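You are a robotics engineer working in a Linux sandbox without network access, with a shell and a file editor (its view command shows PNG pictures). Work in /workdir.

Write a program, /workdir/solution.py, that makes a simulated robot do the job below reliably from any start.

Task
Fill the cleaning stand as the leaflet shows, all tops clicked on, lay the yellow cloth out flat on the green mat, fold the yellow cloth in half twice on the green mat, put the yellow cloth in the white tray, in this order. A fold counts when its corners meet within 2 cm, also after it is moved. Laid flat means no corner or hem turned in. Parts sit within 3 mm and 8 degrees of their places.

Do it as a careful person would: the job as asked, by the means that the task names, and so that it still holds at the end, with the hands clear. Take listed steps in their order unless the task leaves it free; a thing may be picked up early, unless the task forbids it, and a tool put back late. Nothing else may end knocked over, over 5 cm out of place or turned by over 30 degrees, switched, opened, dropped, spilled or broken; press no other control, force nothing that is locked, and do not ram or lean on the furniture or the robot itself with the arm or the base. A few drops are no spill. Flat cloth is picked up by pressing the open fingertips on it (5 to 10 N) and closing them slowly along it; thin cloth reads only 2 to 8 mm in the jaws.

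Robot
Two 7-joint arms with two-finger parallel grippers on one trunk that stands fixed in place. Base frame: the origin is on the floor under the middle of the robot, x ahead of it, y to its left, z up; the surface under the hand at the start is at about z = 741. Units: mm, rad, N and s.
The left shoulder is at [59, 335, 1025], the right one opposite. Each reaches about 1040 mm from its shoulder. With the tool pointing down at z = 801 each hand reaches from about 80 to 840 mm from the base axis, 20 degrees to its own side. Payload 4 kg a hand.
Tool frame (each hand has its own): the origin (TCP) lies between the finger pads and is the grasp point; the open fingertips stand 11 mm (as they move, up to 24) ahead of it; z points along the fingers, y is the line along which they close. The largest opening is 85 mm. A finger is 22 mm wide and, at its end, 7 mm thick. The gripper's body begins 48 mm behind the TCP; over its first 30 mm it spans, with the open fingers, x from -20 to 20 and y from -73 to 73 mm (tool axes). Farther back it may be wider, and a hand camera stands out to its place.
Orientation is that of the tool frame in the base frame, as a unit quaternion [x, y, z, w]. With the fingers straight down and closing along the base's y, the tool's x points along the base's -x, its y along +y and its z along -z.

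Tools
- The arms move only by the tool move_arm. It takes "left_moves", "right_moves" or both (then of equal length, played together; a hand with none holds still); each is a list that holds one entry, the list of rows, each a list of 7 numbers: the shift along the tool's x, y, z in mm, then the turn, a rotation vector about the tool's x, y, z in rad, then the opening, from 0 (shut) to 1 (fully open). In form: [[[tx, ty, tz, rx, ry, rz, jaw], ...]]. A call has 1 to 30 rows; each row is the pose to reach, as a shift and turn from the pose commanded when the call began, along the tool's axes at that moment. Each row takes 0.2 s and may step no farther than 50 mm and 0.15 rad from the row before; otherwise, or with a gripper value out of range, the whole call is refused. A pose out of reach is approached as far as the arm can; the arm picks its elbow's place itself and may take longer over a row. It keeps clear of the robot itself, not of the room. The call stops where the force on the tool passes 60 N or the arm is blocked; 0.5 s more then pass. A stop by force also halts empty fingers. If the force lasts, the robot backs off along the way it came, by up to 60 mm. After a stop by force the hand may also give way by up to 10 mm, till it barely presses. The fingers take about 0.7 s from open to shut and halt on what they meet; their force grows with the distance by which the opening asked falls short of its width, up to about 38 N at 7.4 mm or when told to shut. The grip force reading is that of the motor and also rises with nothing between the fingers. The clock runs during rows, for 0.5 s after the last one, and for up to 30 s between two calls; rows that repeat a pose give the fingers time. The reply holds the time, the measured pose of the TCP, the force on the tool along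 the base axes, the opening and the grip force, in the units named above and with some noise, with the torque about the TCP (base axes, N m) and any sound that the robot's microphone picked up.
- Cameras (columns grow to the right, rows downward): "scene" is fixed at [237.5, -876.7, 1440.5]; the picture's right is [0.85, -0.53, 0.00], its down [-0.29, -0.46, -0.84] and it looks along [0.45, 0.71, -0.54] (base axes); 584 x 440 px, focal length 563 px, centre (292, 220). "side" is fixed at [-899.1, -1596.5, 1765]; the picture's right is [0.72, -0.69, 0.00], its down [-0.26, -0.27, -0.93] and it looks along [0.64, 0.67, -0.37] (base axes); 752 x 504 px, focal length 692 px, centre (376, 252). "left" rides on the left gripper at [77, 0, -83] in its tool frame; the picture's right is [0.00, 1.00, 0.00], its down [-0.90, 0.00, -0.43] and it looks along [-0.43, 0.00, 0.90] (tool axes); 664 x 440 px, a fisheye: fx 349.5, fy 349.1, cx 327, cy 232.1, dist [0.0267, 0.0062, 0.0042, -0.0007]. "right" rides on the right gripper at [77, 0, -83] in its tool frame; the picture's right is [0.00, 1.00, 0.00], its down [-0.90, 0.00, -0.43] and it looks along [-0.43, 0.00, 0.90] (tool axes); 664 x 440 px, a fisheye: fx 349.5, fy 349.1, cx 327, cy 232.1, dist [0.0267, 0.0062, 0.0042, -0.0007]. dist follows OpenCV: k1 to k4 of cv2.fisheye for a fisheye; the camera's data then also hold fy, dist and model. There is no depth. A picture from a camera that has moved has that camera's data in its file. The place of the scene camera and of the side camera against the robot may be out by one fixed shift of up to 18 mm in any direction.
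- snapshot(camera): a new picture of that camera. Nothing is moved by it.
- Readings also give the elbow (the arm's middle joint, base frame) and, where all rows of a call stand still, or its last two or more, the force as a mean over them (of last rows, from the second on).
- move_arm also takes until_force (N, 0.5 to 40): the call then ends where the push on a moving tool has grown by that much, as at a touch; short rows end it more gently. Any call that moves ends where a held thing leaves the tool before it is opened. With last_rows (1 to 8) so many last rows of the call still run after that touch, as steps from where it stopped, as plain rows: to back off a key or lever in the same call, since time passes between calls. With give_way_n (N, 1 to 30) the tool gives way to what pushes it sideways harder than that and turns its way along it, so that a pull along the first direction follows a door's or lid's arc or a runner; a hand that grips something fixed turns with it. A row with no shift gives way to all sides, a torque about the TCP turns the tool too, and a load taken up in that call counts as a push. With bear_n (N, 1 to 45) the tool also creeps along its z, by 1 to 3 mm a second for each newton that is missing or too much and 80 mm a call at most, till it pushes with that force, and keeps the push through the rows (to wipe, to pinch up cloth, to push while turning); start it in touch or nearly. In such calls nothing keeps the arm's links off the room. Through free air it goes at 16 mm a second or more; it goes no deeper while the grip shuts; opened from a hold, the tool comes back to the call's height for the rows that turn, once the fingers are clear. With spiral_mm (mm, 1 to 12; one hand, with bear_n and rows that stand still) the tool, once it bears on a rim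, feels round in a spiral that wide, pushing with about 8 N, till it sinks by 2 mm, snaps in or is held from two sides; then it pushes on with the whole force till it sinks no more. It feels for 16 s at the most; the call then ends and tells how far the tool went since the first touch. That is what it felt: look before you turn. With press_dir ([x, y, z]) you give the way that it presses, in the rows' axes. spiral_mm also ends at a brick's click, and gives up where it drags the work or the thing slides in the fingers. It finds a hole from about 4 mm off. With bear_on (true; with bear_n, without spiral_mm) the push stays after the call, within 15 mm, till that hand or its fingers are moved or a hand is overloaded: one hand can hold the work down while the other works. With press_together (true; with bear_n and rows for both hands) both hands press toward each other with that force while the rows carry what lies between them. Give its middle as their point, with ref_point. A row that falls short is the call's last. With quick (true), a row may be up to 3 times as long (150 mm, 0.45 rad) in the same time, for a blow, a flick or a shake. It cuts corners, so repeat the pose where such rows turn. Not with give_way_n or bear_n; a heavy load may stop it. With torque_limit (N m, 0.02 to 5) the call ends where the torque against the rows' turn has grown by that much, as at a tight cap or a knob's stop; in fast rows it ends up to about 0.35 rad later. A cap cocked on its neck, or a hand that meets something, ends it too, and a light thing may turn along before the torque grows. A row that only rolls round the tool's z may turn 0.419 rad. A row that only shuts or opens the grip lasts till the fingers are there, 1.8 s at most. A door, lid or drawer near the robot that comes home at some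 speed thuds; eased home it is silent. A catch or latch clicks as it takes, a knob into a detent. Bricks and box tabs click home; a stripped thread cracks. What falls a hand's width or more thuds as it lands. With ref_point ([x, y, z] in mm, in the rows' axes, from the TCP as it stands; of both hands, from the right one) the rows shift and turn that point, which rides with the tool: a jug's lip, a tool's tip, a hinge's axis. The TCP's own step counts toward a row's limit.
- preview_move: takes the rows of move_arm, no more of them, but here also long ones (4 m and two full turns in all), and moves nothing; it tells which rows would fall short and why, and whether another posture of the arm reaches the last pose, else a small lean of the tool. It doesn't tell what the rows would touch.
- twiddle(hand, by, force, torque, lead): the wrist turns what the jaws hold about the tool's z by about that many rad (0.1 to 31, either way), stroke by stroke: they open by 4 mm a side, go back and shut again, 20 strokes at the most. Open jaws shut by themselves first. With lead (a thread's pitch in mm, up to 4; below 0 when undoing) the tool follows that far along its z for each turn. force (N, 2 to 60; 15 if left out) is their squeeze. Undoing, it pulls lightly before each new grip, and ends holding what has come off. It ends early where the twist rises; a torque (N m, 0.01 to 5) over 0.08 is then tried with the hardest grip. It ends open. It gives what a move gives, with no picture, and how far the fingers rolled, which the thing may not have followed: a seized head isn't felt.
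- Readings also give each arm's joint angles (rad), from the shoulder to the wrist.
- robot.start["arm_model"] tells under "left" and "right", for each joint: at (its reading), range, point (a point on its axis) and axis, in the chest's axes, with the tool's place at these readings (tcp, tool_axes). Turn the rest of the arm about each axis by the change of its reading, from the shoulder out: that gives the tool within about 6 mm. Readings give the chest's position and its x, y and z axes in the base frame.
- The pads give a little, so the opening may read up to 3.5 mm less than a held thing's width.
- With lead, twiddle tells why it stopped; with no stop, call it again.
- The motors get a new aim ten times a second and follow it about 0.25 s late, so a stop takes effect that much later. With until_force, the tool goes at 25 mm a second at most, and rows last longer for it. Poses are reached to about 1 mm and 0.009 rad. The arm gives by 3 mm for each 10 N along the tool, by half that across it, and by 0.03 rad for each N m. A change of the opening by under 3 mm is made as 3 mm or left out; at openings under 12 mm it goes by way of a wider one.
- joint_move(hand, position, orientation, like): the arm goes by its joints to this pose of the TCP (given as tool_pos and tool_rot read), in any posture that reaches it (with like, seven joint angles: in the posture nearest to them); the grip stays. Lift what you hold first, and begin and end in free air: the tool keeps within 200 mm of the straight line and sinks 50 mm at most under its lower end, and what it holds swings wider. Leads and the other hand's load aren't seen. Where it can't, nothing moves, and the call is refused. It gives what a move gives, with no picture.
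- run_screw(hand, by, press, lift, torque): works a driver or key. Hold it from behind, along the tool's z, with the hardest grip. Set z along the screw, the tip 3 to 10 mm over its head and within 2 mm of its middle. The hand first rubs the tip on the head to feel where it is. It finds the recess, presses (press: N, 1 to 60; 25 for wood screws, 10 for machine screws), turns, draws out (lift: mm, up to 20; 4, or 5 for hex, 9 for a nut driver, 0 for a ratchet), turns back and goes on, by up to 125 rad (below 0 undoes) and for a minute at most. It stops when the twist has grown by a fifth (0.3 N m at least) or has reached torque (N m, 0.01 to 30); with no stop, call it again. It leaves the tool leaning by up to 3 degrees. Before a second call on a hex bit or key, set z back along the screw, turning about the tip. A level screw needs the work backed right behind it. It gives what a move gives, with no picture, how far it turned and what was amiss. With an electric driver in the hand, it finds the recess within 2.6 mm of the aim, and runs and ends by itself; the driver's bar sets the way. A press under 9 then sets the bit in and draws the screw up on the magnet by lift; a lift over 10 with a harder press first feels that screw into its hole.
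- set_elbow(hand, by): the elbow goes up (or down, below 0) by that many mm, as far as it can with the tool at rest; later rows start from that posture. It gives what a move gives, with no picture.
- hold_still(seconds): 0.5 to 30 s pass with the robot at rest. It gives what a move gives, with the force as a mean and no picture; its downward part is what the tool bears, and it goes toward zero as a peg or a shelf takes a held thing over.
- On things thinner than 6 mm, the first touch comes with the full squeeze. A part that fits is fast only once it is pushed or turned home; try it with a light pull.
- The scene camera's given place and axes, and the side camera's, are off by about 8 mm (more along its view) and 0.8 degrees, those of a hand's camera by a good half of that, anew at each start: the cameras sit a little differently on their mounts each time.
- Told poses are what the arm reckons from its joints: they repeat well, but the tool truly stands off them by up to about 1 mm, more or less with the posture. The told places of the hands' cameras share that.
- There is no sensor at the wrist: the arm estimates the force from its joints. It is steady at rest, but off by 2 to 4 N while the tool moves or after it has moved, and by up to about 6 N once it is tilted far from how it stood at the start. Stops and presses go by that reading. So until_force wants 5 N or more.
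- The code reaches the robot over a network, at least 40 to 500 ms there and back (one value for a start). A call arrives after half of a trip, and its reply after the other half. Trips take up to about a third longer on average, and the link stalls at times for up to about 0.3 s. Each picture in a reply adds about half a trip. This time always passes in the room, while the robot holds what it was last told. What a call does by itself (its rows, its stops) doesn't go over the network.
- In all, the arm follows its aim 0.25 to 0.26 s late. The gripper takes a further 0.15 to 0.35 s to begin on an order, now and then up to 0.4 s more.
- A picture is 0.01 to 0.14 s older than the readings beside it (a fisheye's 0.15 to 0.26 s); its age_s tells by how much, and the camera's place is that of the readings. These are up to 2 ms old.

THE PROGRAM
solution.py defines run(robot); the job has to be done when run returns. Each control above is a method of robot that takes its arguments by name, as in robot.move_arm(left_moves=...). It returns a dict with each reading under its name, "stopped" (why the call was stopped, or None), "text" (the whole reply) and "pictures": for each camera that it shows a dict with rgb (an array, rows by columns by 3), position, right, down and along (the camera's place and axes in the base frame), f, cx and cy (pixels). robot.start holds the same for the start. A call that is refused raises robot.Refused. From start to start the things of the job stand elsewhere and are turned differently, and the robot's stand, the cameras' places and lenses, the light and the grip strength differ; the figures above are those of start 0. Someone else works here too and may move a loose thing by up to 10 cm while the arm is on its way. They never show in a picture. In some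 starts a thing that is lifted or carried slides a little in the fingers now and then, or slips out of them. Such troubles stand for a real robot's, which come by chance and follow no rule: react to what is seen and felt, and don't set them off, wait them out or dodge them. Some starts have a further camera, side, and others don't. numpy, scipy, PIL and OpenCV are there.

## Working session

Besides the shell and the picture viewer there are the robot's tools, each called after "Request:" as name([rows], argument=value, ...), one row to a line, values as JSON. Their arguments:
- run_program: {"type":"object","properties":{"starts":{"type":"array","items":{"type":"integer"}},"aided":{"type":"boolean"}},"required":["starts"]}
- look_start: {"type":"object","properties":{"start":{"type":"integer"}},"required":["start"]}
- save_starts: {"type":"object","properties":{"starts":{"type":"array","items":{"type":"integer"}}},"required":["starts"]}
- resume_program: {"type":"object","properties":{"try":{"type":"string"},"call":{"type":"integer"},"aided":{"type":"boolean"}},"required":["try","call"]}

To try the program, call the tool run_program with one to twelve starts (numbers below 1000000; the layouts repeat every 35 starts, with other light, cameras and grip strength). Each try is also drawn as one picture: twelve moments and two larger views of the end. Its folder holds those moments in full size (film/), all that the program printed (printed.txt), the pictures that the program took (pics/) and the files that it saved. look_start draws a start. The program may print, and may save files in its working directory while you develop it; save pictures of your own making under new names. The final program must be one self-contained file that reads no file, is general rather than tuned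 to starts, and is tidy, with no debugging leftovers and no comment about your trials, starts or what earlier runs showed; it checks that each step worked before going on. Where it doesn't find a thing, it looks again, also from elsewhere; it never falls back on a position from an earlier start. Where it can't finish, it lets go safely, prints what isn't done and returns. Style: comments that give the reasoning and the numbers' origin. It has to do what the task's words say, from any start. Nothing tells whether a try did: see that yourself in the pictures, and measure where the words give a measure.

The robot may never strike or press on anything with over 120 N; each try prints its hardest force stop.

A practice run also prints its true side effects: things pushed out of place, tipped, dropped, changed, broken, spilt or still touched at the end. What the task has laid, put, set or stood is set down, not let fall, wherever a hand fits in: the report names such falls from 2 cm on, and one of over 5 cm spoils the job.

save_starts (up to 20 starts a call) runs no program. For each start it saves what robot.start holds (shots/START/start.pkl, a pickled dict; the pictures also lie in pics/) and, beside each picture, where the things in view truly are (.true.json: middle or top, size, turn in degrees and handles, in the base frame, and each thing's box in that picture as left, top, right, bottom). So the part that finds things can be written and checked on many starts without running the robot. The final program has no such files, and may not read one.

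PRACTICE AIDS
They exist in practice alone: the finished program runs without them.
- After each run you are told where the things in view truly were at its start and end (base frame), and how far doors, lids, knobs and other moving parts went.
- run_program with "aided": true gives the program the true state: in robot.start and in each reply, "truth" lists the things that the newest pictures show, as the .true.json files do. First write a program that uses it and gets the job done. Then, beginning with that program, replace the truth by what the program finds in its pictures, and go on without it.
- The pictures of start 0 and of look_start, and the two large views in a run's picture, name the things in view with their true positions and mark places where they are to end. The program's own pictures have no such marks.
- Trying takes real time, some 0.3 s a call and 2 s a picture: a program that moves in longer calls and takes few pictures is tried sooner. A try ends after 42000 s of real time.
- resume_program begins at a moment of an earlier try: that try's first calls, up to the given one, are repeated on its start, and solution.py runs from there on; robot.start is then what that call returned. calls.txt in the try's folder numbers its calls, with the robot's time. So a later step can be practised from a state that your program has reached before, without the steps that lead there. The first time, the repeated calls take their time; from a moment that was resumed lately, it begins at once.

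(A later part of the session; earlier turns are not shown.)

View /workdir/view/a.png

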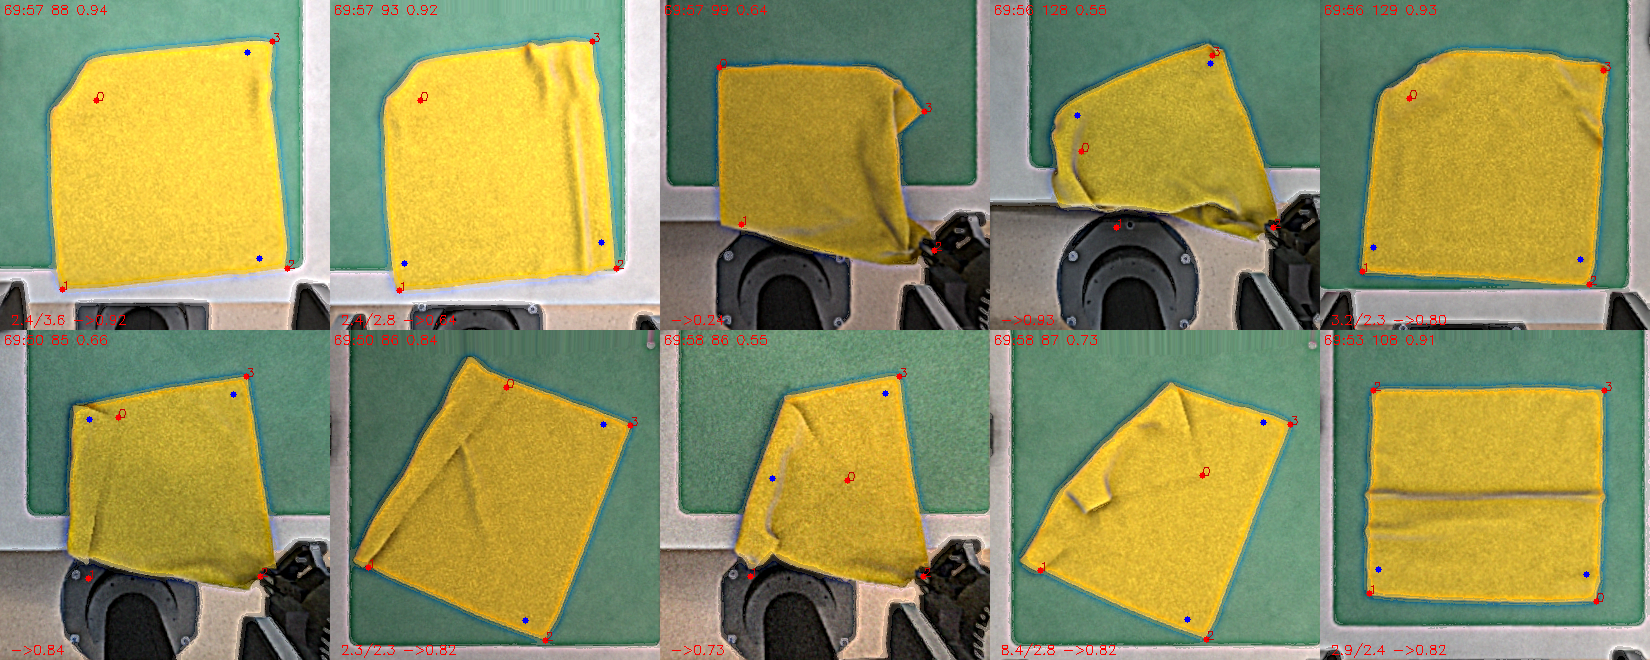

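```bash
cd /workdir && wc -l dev/src/* && cat dev/src/70_clothsight.py
```

```text
    78 dev/src/00_head.py
    38 dev/src/05_gripper.py
   106 dev/src/10_cam.py
   282 dev/src/20_arm.py
   128 dev/src/30_mat.py
   116 dev/src/40_partmodel.py
   165 dev/src/45_partsight.py
    71 dev/src/50_stand.py
   128 dev/src/55_bench.py
   353 dev/src/60_fitter.py
   199 dev/src/70_clothsight.py
   299 dev/src/75_clothhands.py
   327 dev/src/80_folder.py
    53 dev/src/90_main.py
  2343 total

# ---------------------------------------------------------------- seeing the cloth

CLOTH = 297.0  # its side when it lies relaxed; it can be pushed together by some per cent
TRAY, TRAY_RIM = 212.0, 23.0  # the side of the tray's rim, and its height over the mat


def yellowness(view):
    """From -1 to 1, and 0 half way across the cloth's edge."""
    red, green_part, blue = cv2.split(cv2.GaussianBlur(view.colour, (0, 0), 0.7))
    return np.clip(4 * ((np.minimum(red, green_part) - blue) / (green_part + 0.03) - 0.31), -1, 1)


def across(direction):
    return np.cross(UP, direction)


def square_radius(points, middle, yaw):
    """Half the side of the least square with that middle and yaw that holds the points."""
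    return np.abs(((points - middle) @ turn(yaw * UP))[..., :2]).max()


def line_through(points):
    """The best straight line: a point, its direction from first to last, and the worst miss."""
    middle = points.mean(axis=0)
    direction = np.linalg.svd(points - middle, full_matrices=False)[2][0]
    direction *= np.sign(direction @ (points[-1] - points[0]))
    return middle, direction, np.abs((points - middle) @ across(direction)).max()


def hanging_tip(views, mat, top, depth=130):
    """The lowest 30 mm of the cloth that hangs from `top`, as those points (mat's axes) within
    `depth` of it along y that every view shows yellow, or all but one in which a finger hides them."""
    points = at_height(top, 0) + np.mgrid[-130:131:3, -depth:depth + 1:3, 50:int(top[2]) - 70:2].reshape(3, -1).T
    hidden = np.zeros(len(points))
    for view in views:
        pixels = np.rint(view.project(mat.to_base(points))).astype(int)
        inside = view.inside(pixels)
        columns, rows = pixels[inside].T
        fingers = view.own_fingers()
        yellow = ndimage.binary_dilation(yellowness(view) > -0.25, iterations=2)  # edge on, the tip is very thin
        cloth = np.any([fingers, *blobs(yellow | fingers, 2000)], axis=0)
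        hidden = hidden[inside] + fingers[rows, columns]
        keep = cloth[rows, columns] & (hidden < len(views) / 2)
        points, hidden = points[inside][keep], hidden[keep]
    if len(points) < 30:
        raise Trouble("the cloth does not hang from the hand")
    lowest = points[np.argmin(points[:, 2] + 10 * hidden)]
    return points[(np.abs(points - lowest) <= [40, 40, 30]).all(axis=1)]


def search_tray(views, mat):
    """The middle of the tray and the yaw of its sides (mat's axes), from its rim: a thin bright square."""
    pitch = 1.5
    x, y = np.meshgrid(np.arange(-100, 520, pitch), np.arange(-600, -30, pitch))
    grid = np.dstack([x, y, np.full_like(x, TRAY_RIM)])
    ridges = [cv2.morphologyEx(np.log(view.value + 0.05), cv2.MORPH_TOPHAT, disc(3)) for view in views]
    ridge = seen_from_above(views, [np.minimum(own / 0.08, 1) for own in ridges],
                            [view.own_fingers() for view in views], mat.to_base(grid))
    best = (0.0, None, None)
    for yaw in np.arange(-np.pi / 4, np.pi / 4, 0.02):
        corners = 110 + ring(TRAY / np.sqrt(2) / pitch, 4) @ turn(UP * (yaw + np.pi / 4)).T
        square = cv2.polylines(np.zeros((221, 221), np.float32), [np.rint(corners[:, :2]).astype(np.int32)], True, 1.0)
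        match = cv2.filter2D(ridge, -1, square / square.sum(), borderType=cv2.BORDER_CONSTANT)
        if match.max() > best[0]:
            best = (match.max(), at_height(grid.reshape(-1, 3)[np.argmax(match)], 0), yaw)
    print('tray', best, mat.to_base(best[1]), np.degrees(best[2] + mat.yaw)) #DEV
    return best[1:] if best[0] > 0.4 else None  # that share of the rim has to show


class Corner:
    """Where two stretches of an outline meet; both run away from there in steps of 1 mm."""

    def __init__(self, stretches):
        (a, first, bend_a), (b, second, bend_b) = (line_through(own[8:48]) for own in stretches)
        self.edges, self.inward = (first, second), unit(first + second)
        self.angle = wrap(bearing(second) - bearing(first))
        self.point = a + first * ((b - a) @ across(second)) / min(first @ across(second), -0.3)
        self.tip = stretches[0][0]
        # Below 1 for a corner of the cloth that lies open: square, sharp, and with straight edges.
        self.flaw = max(abs(self.angle - np.pi / 2) / 0.3, norm(self.point - self.tip) / 8.5, max(bend_a, bend_b) / 2.4)


class Patch:
    """The cloth as one view from above shows it, in the mat's axes."""

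    def __init__(self, view, mat):
        x, y = np.meshgrid(np.arange(BENCH_FRONT - 60, 460), np.arange(-680, BENCH_LEFT))
        self.view, self.mat, self.grid = view, mat, np.dstack([x, y, np.zeros_like(x)])
        yellow, known = self.yellow_in(view)
        if not (found := blobs(yellow, 4000)):
            raise Trouble("the yellow cloth is not in view")
        self.mask = ndimage.binary_fill_holes(found[0])
        self.whole = known[ndimage.binary_dilation(self.mask, iterations=3)].all()
        self.points = self.grid[self.mask]
        self.area, self.middle = len(self.points), self.points.mean(axis=0)
        # The outline runs anticlockwise in even steps of 1 mm.
        rim = ndimage.gaussian_filter1d(outline(self.mask)[::-1], 1.0, axis=0, mode="wrap") + self.grid[0, 0, :2]
        walked = np.cumsum(np.linalg.norm(rim - np.roll(rim, 1, axis=0), axis=1))
        steps = np.arange(walked[-1])
        self.outline = np.column_stack([*(np.interp(steps, walked, axis) for axis in rim.T), 0 * steps])
        self.corners = sorted(map(self.corner_at, self.bends()), key=lambda corner: corner.flaw)

    def yellow_in(self, view):
        """Which points of the grid are yellow in that view, and which it shows at all.
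        The sheen on a ridge is pale, so thin slits are closed."""
        pixels = view.project(self.mat.to_base(self.grid + 1.5 * UP))
        known = view.inside(pixels) & (sample(view.own_fingers().astype(np.float32), pixels) < 0.5)
        yellow = known & (sample(yellowness(view), pixels) > 0)
        return cv2.morphologyEx(yellow.astype(np.uint8), cv2.MORPH_CLOSE, disc(4)) > 0, known

    def still_there(self, view, point, radius):
        """Whether a close view shows the outline round that point where it was, within some 10 mm."""
        yellow, known = self.yellow_in(view)
        known &= np.linalg.norm(self.grid - point, axis=2) < radius
        rim = self.mask & ~ndimage.binary_erosion(self.mask)
        print('still', np.sum(known & (yellow != self.mask)) / max(np.sum(known & rim), 1), np.sum(known & rim)) #DEV
        return np.sum(known & (yellow != self.mask)) <= 10 * np.sum(known & rim)

    def bends(self):
        """The steps at which the outline turns left sharply."""
        ahead, behind = np.roll(self.outline, -12, axis=0) - self.outline, self.outline - np.roll(self.outline, 12, axis=0)
        turning = np.arctan2(np.cross(behind, ahead)[:, 2], np.sum(behind * ahead, axis=1))
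        return np.flatnonzero((turning > 0.6) & (turning == ndimage.maximum_filter1d(turning, 31, mode="wrap")))

    def corner_at(self, step):
        reach = np.arange(min(int(CLOTH), len(self.outline) // 2))
        return Corner([self.outline[(step + way * reach) % len(self.outline)] for way in (1, -1)])

    def farthest(self, direction):
        """The corner, good or bad, that lies farthest that way."""
        return max(self.corners or [self.corner_at(np.argmax(self.outline @ direction))],
                   key=lambda corner: corner.tip @ direction)

    def inward(self, point, radius=45):
        return unit(self.points[np.linalg.norm(self.points - point, axis=1) < radius].mean(axis=0) - point)

    def next_corner(self, held):
        """Of the corners on the robot's side, the outermost as seen from the held one at the left.
        No cloth lies beyond the line between the two, where it would stay draped over it."""
        far = [corner for corner in self.corners if norm(corner.tip - at_height(held, 0)) > 130]
        return min(far or [self.farthest(-LEFT)], key=lambda corner: bearing(across(corner.tip - held)))

    def true_edges(self):
        """Pairs of open corners with a whole side between them; seen from outside, the left one first."""
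        pairs = itertools.permutations([corner for corner in self.corners if corner.flaw < 1], 2)
        return [(left.point, right.point) for left, right in pairs
                if 0.88 * CLOTH < norm(side := right.point - left.point) < 1.05 * CLOTH
                and min(left.edges[0] @ side, -right.edges[1] @ side) > 0.95 * norm(side)]

    def shadows(self):
        """Where narrow shadows lie; smooth cloth has none."""
        light = sample(np.log(self.view.value + 0.05), self.view.project(self.mat.to_base(self.grid)))
        return cv2.morphologyEx(cv2.GaussianBlur(light, (0, 0), 1.5), cv2.MORPH_BLACKHAT, disc(7)) > 0.08

    def creases(self):
        """The area of those shadows, well inside the outline."""
        return np.sum(self.shadows() & (ndimage.distance_transform_edt(self.mask) > 20))

    def inner(self, depth):
        """The points that lie that far inside the outline."""
        return self.grid[ndimage.distance_transform_edt(self.mask) > depth]

    def smooth_place(self):
        """As far out as smooth cloth leaves room for a pinch; and the radius of the largest smooth circle."""
        room = ndimage.distance_transform_edt(self.mask & ~self.shadows())[self.mask]
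        worth = np.minimum(room, 42) + 0.01 * np.linalg.norm(self.points - self.middle, axis=1)
        return self.points[np.argmax(worth)], room.max()

    def is_flat(self, worst_flaw):
        """Four true corners and the full size: no corner or hem is turned in."""
        return (max(corner.flaw for corner in self.four_corners()) < worst_flaw
                and self.side_lengths().min() > 0.96 * CLOTH and self.area > 0.95 * CLOTH ** 2)

    def is_rectangle(self, length, width, less=10, more=14, share=0.92):
        """Whether it fills a rectangle of about that size. Edges that miss each other by
        20 mm in a fold add 10 mm to the length, and the fold's bulge adds about 4 more."""
        _, _, *size = self.box()
        excess = np.array(size) - [length, width]
        print('rectangle?', excess, self.area / np.prod(size), self.creases()) #DEV
        return -less < excess.min() and excess.max() < more and self.area > share * np.prod(size)

    def box(self):
        """The least rectangle round the cloth: its middle, the direction of the axis that
        points most nearly at the robot, and its length that way and across."""
        (x, y), _, degrees = cv2.minAreaRect(self.outline[:, :2].astype(np.float32))
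        way = -heading(wrap(4 * np.radians(degrees)) / 4)
        return np.array([x, y, 0.0]), way, np.ptp(self.outline @ way), np.ptp(self.outline @ across(way))

    def four_corners(self):
        """Of a roughly rectangular cloth, anticlockwise from the near left one."""
        way = self.box()[1]
        return [self.farthest(heading(bearing(way) + (k - 0.5) * np.pi / 2)) for k in range(4)]

    def side_lengths(self):
        """The near, right, far and left side."""
        points = np.array([corner.point for corner in self.four_corners()])
        return np.linalg.norm(np.roll(points, -1, axis=0) - points, axis=1)
```

```bash
cd /workdir && cat dev/src/75_clothhands.py
```

```text
# ---------------------------------------------------------------- handling cloth

SIDES = {"left": 1, "right": -1}
AHEAD, LEFT = heading(0), heading(np.pi / 2)
SIDEWAYS = 1.35  # the pitch of a hand that reaches for hanging cloth
LAYER = 0.9  # the cloth's thickness under a fingertip
THINNEST = 0.5  # empty jaws read less
TWO_LAYERS, EIGHT_LAYERS = 3.0, 5.0  # openings that hold them with about 3 and 13 N; crushed, they would pucker
PINCH = 50.0  # the fingers gather this much cloth; less gives no fold that they can hold


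def park(rig, hand):
    rig.jaws[hand] = FULL_OPENING
    rig.swing_to(hand, [300, 300, 1030] if hand == "left" else [400, -450, 1030], tool_rot(0))


class ClothHands:
    """Pinches, carries and lays cloth. Places are those of the shut fingertips, and
    they and all yaws are in the mat's axes."""

    def __init__(self, rig, bench):
        self.rig, self.bench, self.mat = rig, bench, bench.mat
        self.holding = set()
        self.tray = None  # its middle and yaw

    def pose(self, tips, rot):
        """The tool's pose with the fingertips' lowest edge at the height of `tips`."""
        return self.mat.to_base(tips) - tip_ahead(0) * rot[:, 2] + UP * (10 * abs(rot[2, 0]) + 7 * abs(rot[2, 1])), rot

    def tips(self, hand):
        pos, rot = self.rig.pose(hand)
        return (pos - self.pose(np.zeros(3), rot)[0]) @ self.mat.rot

    def yaw(self, hand):
        return yaw_and_lean(self.rig.rot(hand))[0] - self.mat.yaw

    def reaching(self, hand, tips, rot):
        """That pose, with the fingers tipped away from the shoulder as far as the reach demands."""
        arm = self.rig.arms[hand]
        axis = np.cross(heading(arm.outward(self.mat.to_base(tips))), UP)
        for lean in np.arange(0, 1.2, 0.02):
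            pose = self.pose(tips, turn(axis * lean) @ rot)
            if arm.spare_reach(*pose) > 10 + min(tips[2] / 10, 20):
                break
        return pose

    def pinch_pose(self, hand, middle, yaws, rim_gap=40):
        """A pose with both fingertips on the cloth, at the first of these yaws that will do.
        For more reach the hand may only tip about the line along which it closes."""
        if abs(square_radius(middle, *self.tray) - TRAY / 2) < rim_gap:
            raise Trouble("the tray's rim is in the way")
        for tip, yaw in itertools.product((0, -0.1, 0.1, -0.2, 0.2, -0.3, 0.3, -0.45, 0.45), yaws):
            pos, rot = self.pose(middle, pitched(self.mat.yaw + yaw, tip))
            if (self.bench.clearance((pos, rot), PINCH, self.bench.cloud()) > 5
                    and all(self.rig.can_work_at(hand, pos + height * UP, rot) for height in (0, 70))):
                return pos, rot
        raise Trouble("the cloth is out of reach")

    def see(self, place, whole=True, hand="right"):
        """Look down on the cloth; it is looked for all along the bench if it is not at `place`."""
        elsewhere = [(-30, -60, 0), (-60, -370, 0), (-60, 200, 0), (120, -250, 0)]
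        for attempt in range(8):
            target = self.mat.to_base(place)
            pitch = np.interp(target[0], [760, 1000], [0.25, 0.8])  # far places can only be seen aslant
            view = self.rig.look_at(hand, target, 435 + 10 * attempt, pitched(self.mat.yaw, pitch), 0.23)
            try:
                patch = Patch(view, self.mat)
            except Trouble:
                place = elsewhere[attempt % 4]
                continue
            print('patch', patch.whole, '%.2f' % (patch.area / CLOTH ** 2), 'box', np.round(patch.box()[2:]), patch.side_lengths().round(), np.array([c.flaw for c in patch.four_corners()]).round(1)); CLOTH_(self.mat, snap=False) #DEV
            if patch.whole or not whole:
                return patch
            place = patch.middle
        raise Trouble("the yellow cloth is not in view")

    def approach(self, patch, poses, seen_within, opening=PINCH):
        """Bring open hands over their poses, and see that the cloth has not been moved meanwhile."""
        rig, middle = self.rig, np.mean([pos for pos, _ in poses.values()], axis=0)
        for hand, (pos, rot) in sorted(poses.items(), reverse=True):
            rig.jaws[hand] = opening
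            rig.swing_to(hand, pos + 160 * UP + 60 * unit(pos - middle), rot, ASIDE[hand] * (len(poses) > 1))
        rig.travel({hand: [(pos + 70 * UP, rot)] for hand, (pos, rot) in poses.items()})
        if seen_within and not all(patch.still_there(rig.look(hand), at_height(self.tips(hand), 0), seen_within)
                                   for hand in poses):
            raise Trouble("the cloth is no longer where it was")

    def touch(self, hand, pos, rot):
        self.rig.go(hand, pos + 30 * UP, rot)
        self.rig.feel(hand, pos - 24 * UP, rot, stride=5)
        print('felt', hand, self.tips(hand), 'pitch %.2f' % rot[2, 0]) #DEV

    def gather(self, poses):
        """Press the open fingertips on the cloth and close them slowly along it.
        Of layers that lie flat on each other, this takes the top one alone."""
        rig = self.rig
        for hand, pose in poses.items():
            self.touch(hand, *pose)
        if self.holding: rig.fingers(poses, [PINCH, PINCH, *np.linspace(PINCH, 3.5, 15), 3.5, 3.5, 3.5, 3.5], bear_n=7); print('gentle', rig.opening('right'), rig.state['right_gripper_force']); rig.fingers(poses, [0, 0]) #DEV
        else: #DEV
         rig.fingers(poses, [PINCH, PINCH, *np.linspace(PINCH, 0, 15), 0, 0, 0], bear_n=7)
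        print('pinched', *[(hand, rig.opening(hand), self.tips(hand)[2].round(1)) for hand in poses]); [rig.look(hand) for hand in poses] #DEV
        self.holding |= set(poses)
        self.check_hold()

    def pinch(self, patch, poses, seen_within=190):
        self.approach(patch, poses, seen_within)
        self.gather(poses)

    def pinch_corner(self, patch, corner, inward):
        """A pinch that takes all four layers of the folded cloth: one finger pins them down
        inside the corner, and the other, lower by their thickness, sweeps in along the mat."""
        rig, opening, way = self.rig, PINCH + 12, self.mat.rot @ inward
        pos, rot = self.pinch_pose("right", corner + (PINCH - opening / 2) * inward, [bearing(inward) - np.pi / 2], 32)

        def rolled(jaw):
            """The tool's axes at that opening, and the way from the pinning fingertip to the TCP."""
            axes = turn(np.cross(way, UP) * 4 * LAYER / max(jaw + 7, 26)) @ rot  # a fingertip is 7 mm thick
            return axes, -axes @ [0, np.copysign(jaw / 2, way @ axes[:, 1]), tip_ahead(opening)]

        axes, arm = rolled(opening)
        pose = pos + tip_ahead(opening) * (rot - axes)[:, 2], axes
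        self.approach(patch, {"right": pose}, 150, opening)
        self.touch("right", *pose)
        pin, jaws = rig.pos("right") - arm, np.pad(np.linspace(opening, EIGHT_LAYERS, 18), (2, 3), "edge")
        rig.send({"right": [(*rig.row_to("right", pin + rolled(jaw)[1], rolled(jaw)[0]), jaw) for jaw in jaws]}, bear_n=9)
        print('edge pinched', self.rig.opening('right'), self.tips('right'), corner + PINCH * inward); self.rig.look('right'); CLOTH_(self.mat, snap=False) #DEV
        self.holding.add("right")
        self.check_hold()

    def shut_on(self, hand):
        """Close the fingers without pressing on anything; tells whether they caught cloth."""
        jaw = self.rig.jaws[hand]
        self.rig.fingers([hand], [*np.linspace(jaw, 0, 8), 0, 0, 0])
        print('shut', hand, self.tips(hand), self.rig.opening(hand)); self.rig.look(hand) #DEV
        if self.rig.opening(hand) > THINNEST:
            self.holding.add(hand)
        else:
            self.rig.fingers([hand], [jaw])
        return hand in self.holding

    def take_lowest_corner(self, hand, holder):
        """Take what hangs lowest from the other hand: that can only be a corner. The hand
        comes from the side with its camera underneath, which looks level at a pitch of 1.1."""
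        rig, side, top, widths = self.rig, SIDES[hand], self.tips(holder), {}
        outward, yaw = side * self.mat.rot @ LEFT, self.mat.yaw + side * np.pi / 2
        rig.jaws[hand] = FULL_OPENING
        rig.swing_to(hand, self.mat.to_base(at_height(top, 265)) + 190 * outward, pitched(yaw, -1.1))
        # The corner has to hang edge on, or the fingers would only push it away.
        for spin in side * np.array([-1.6, -0.9, -0.2, 0.5]):
            self.carry({holder: [(top, spin, 0)] * 3})
            widths[spin] = np.ptp(hanging_tip([rig.look(hand)], self.mat, top, depth=0)[:, 0])
            if widths[spin] < 42:
                break
        self.carry({holder: [(top, min(widths, key=widths.get), 0)]})
        height, views = hanging_tip([rig.look(hand)], self.mat, top, depth=0)[:, 2].min(), []
        for x, y in ((-110, 150), (90, 150), (0, 130)):
            rig.go(hand, self.mat.to_base(at_height(top, height + 50) + x * AHEAD) + y * outward, within=10)
            views.append(rig.look(hand))
        tip = hanging_tip(views, self.mat, top)
        grip = at_height(tip.mean(axis=0), max(tip[:, 2].min() + 26, 105))  # the camera stays off the bench
        print('lowest', hand, np.round(list(widths.values())), height, grip); CLOTH_(self.mat, 'hanging', False) #DEV
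        rot = pitched(yaw, -SIDEWAYS)
        pos = self.mat.to_base(grip) - 5 * rot[:, 2]
        rig.jaws[hand] = 70
        rig.travel({hand: [(pos + 90 * outward, rot), (pos, rot)]}, stride=15)
        if not self.shut_on(hand):
            rig.go(hand, pos + 140 * outward, within=10)
        return hand in self.holding

    def hand_over(self, hand):
        """The other hand hangs the cloth up, this one takes its lowest corner, and the two come level."""
        holder, side = min(set(HANDS) - {hand}), SIDES[hand]
        if hand in self.holding:
            self.release([hand])
        self.carry({holder: [(at_height(self.mat.to_local([530, -15 - 115 * side, 0]), 480), -side * np.pi / 2, 0)]})
        if not any(self.take_lowest_corner(hand, holder) for _ in range(3)):
            raise Trouble("the fingers miss the hanging corner")
        middle, half, _ = self.grips()
        angles = np.linspace(0.3, np.pi / 2, 5)
        spokes = [(half - 8) * (side * np.sin(angle) * LEFT - np.cos(angle) * UP) for angle in angles]
        least_pitch = 0.7 * (half < 100)  # upright, the hands can't come closer than 170 mm
        print('chord', 2 * half) #DEV
        self.carry({hand: [(middle + spoke, side * np.pi / 2, -max(SIDEWAYS * np.cos(angle), least_pitch))
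                           for spoke, angle in zip(spokes, angles)],
                    holder: [(middle - spoke, yaw, 0)
                             for spoke, yaw in zip(spokes, np.linspace(self.yaw(holder), -side * np.pi / 2, 5))]})

    def check_hold(self):
        if any(self.rig.opening(hand) < THINNEST or self.rig.state[hand + "_gripper_force"] < 0.6 for hand in self.holding):
            raise Trouble("the cloth is not in the fingers")

    def carry(self, paths, stride=30):
        """Move the hands together, each through its list of (tips, yaw, pitch)."""
        self.rig.travel({hand: [self.reaching(hand, tips, pitched(self.mat.yaw + yaw, pitch)) for tips, yaw, pitch in path]
                         for hand, path in paths.items()}, within=8, stride=stride)
        self.check_hold()

    def grips(self):
        """The middle between the hands that hold, half their distance, and the yaw that they face."""
        left, right = (self.tips(hand if hand in self.holding else min(self.holding)) for hand in HANDS)
        return (left + right) / 2, norm(left - right) / 2, bearing(across(right - left))

    def carry_abreast(self, path, half, stride=30):
        """Both hands, 2 * half apart, take their middle through a list of (place, yaw)."""
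        paths = {}
        for hand, side in SIDES.items():
            askew = wrap(self.yaw(hand) - self.grips()[2])  # on the way, the pads come in line with the cloth
            turns = np.linspace(askew, np.copysign(np.pi / 2, askew), len(path))
            paths[hand] = [(place + side * half * across(heading(yaw)), yaw + own, 0) for (place, yaw), own in zip(path, turns)]
        self.carry(paths, stride)

    def widen(self, half):
        """Draw the hands apart till they are 2 * half apart, or the cloth is taut."""
        _, apart, yaw = self.grips()

        def routes(run):
            return {hand: [(self.rig.pos(hand) + side * run * across(heading(self.mat.yaw + yaw)), self.rig.rot(hand))]
                    for hand, side in SIDES.items()}

        if half > apart + 3 and self.rig.play(routes(half - apart), stride=3, until_force=7):
            self.rig.travel(routes(-6), within=8)
        print('widen', half, apart, self.grips()[1]) #DEV
        self.check_hold()

    def release(self, hands, opening=45):
        self.holding -= set(hands)
        self.rig.fingers(hands, [15, opening, opening])
        self.lift(hands)

    def lift(self, hands):
        """Draw the fingers back along themselves, then rise clear of all that stands on the bench."""
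        routes = {}
        for hand in hands:
            pos, rot = self.rig.pose(hand)
            pos = pos - 45 * rot[:, 2]
            routes[hand] = [(self.rig.arms[hand].within_reach(own, rot), rot)
                            for own in (pos, at_height(pos, max(pos[2], self.mat.centre[2] + 195)))]
        if self.rig.play(routes, stride=30):  # the robot also stops where cloth parts from open fingers
            self.rig.travel({hand: own[-1:] for hand, own in routes.items()}, within=60, stride=30)

    def slide(self, ways, moves, spin=0.0, **options):
        """Move hands from where they are, each along its way and turning by `spin`, through (run, rise, opening)."""
        self.holding = set()
        self.rig.send({hand: [(*[run * self.mat.rot @ way + rise * UP, run * spin * UP] @ self.rig.rot(hand), jaw)
                              for run, rise, jaw in moves] for hand, way in ways.items()}, **options)
        print('slid', *[(self.tips(h).round(), self.rig.force(h)) for h in ways], self.rig.state['stopped']) #DEV
        self.lift(ways)

    def iron(self, patch, corner):
        """Take a pucker out of a corner: one hand presses on it, and the other, which
        presses harder on the cloth's middle, draws it out from under those fingers."""
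        way = unit(patch.middle - corner.tip)
        presser, hand = sorted(HANDS, key=lambda hand: SIDES[hand] * way[1])
        poses = {hand: self.pose(corner.tip + 230 * way, self.pinch_pose(hand, corner.tip + 305 * way, [0])[1]),
                 presser: self.pinch_pose(presser, corner.tip + 20 * way, [0], 15)}
        self.approach(patch, poses, 0, 0)
        for own, pose in poses.items():
            self.touch(own, *pose)
        self.rig.fingers([presser], [0] * 8, bear_n=5, bear_on=True)
        self.slide({hand: way}, [(run, 0, 0) for run in (0, 0, *np.linspace(0, 75, 20))], bear_n=20)
        self.lift([presser])

    def keep_one_hold(self):
        """After a mishap: one hand keeps what it has, and the other gets clear. Tells whether one had anything."""
        keepers = [hand for hand in sorted(self.holding) if self.rig.opening(hand) > THINNEST]
        if keepers:
            other = min(set(HANDS) - {keepers[0]})
            self.release([other])
            park(self.rig, other)
        return bool(keepers)

    def let_go(self):
        """After a mishap: set the cloth down if it still hangs from a hand, and get both hands clear."""
        rig = self.rig
        keepers = [hand for hand in HANDS if rig.jaws[hand] == 0 and rig.opening(hand) > THINNEST
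                   and (self.tips(hand)[2] > 130 or self.tips(hand)[0] < BENCH_FRONT + 40)][-1:]
        self.holding = set()
        for hand in sorted(HANDS, key=keepers.count):
            with contextlib.suppress(Trouble):
                if hand in keepers:
                    spot = np.array([-60, 60 * SIDES[hand] - 60, 0])
                    rig.play({hand: [(rig.pos(hand) + max(200 - self.tips(hand)[2], 0) * UP, rig.rot(hand))]})
                    rig.swing_to(hand, *self.pose(at_height(spot, 250), pitched(self.mat.yaw + SIDES[hand], 0)))
                    self.carry({hand: [(at_height(spot, 50), SIDES[hand], 0)]})
            with contextlib.suppress(Trouble):
                self.release([hand])
            if keepers:
                park(rig, hand)
        for hand in sorted(HANDS, key=lambda hand: rig.pos(hand)[0]):
            park(rig, hand)


def laying_path(end, way, hang, drag):
    """Places through which cloth that hangs that far down is laid out behind the hands.
    The start is shallow, so that the hem is dragged out by `drag` mm rather than tucked under."""
    start = at_height(end - way * (hang - end[2] + drag), hang + 15)
    return [start + 40 * UP, start, start + way * (drag + 50) - 60 * UP, end]
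```

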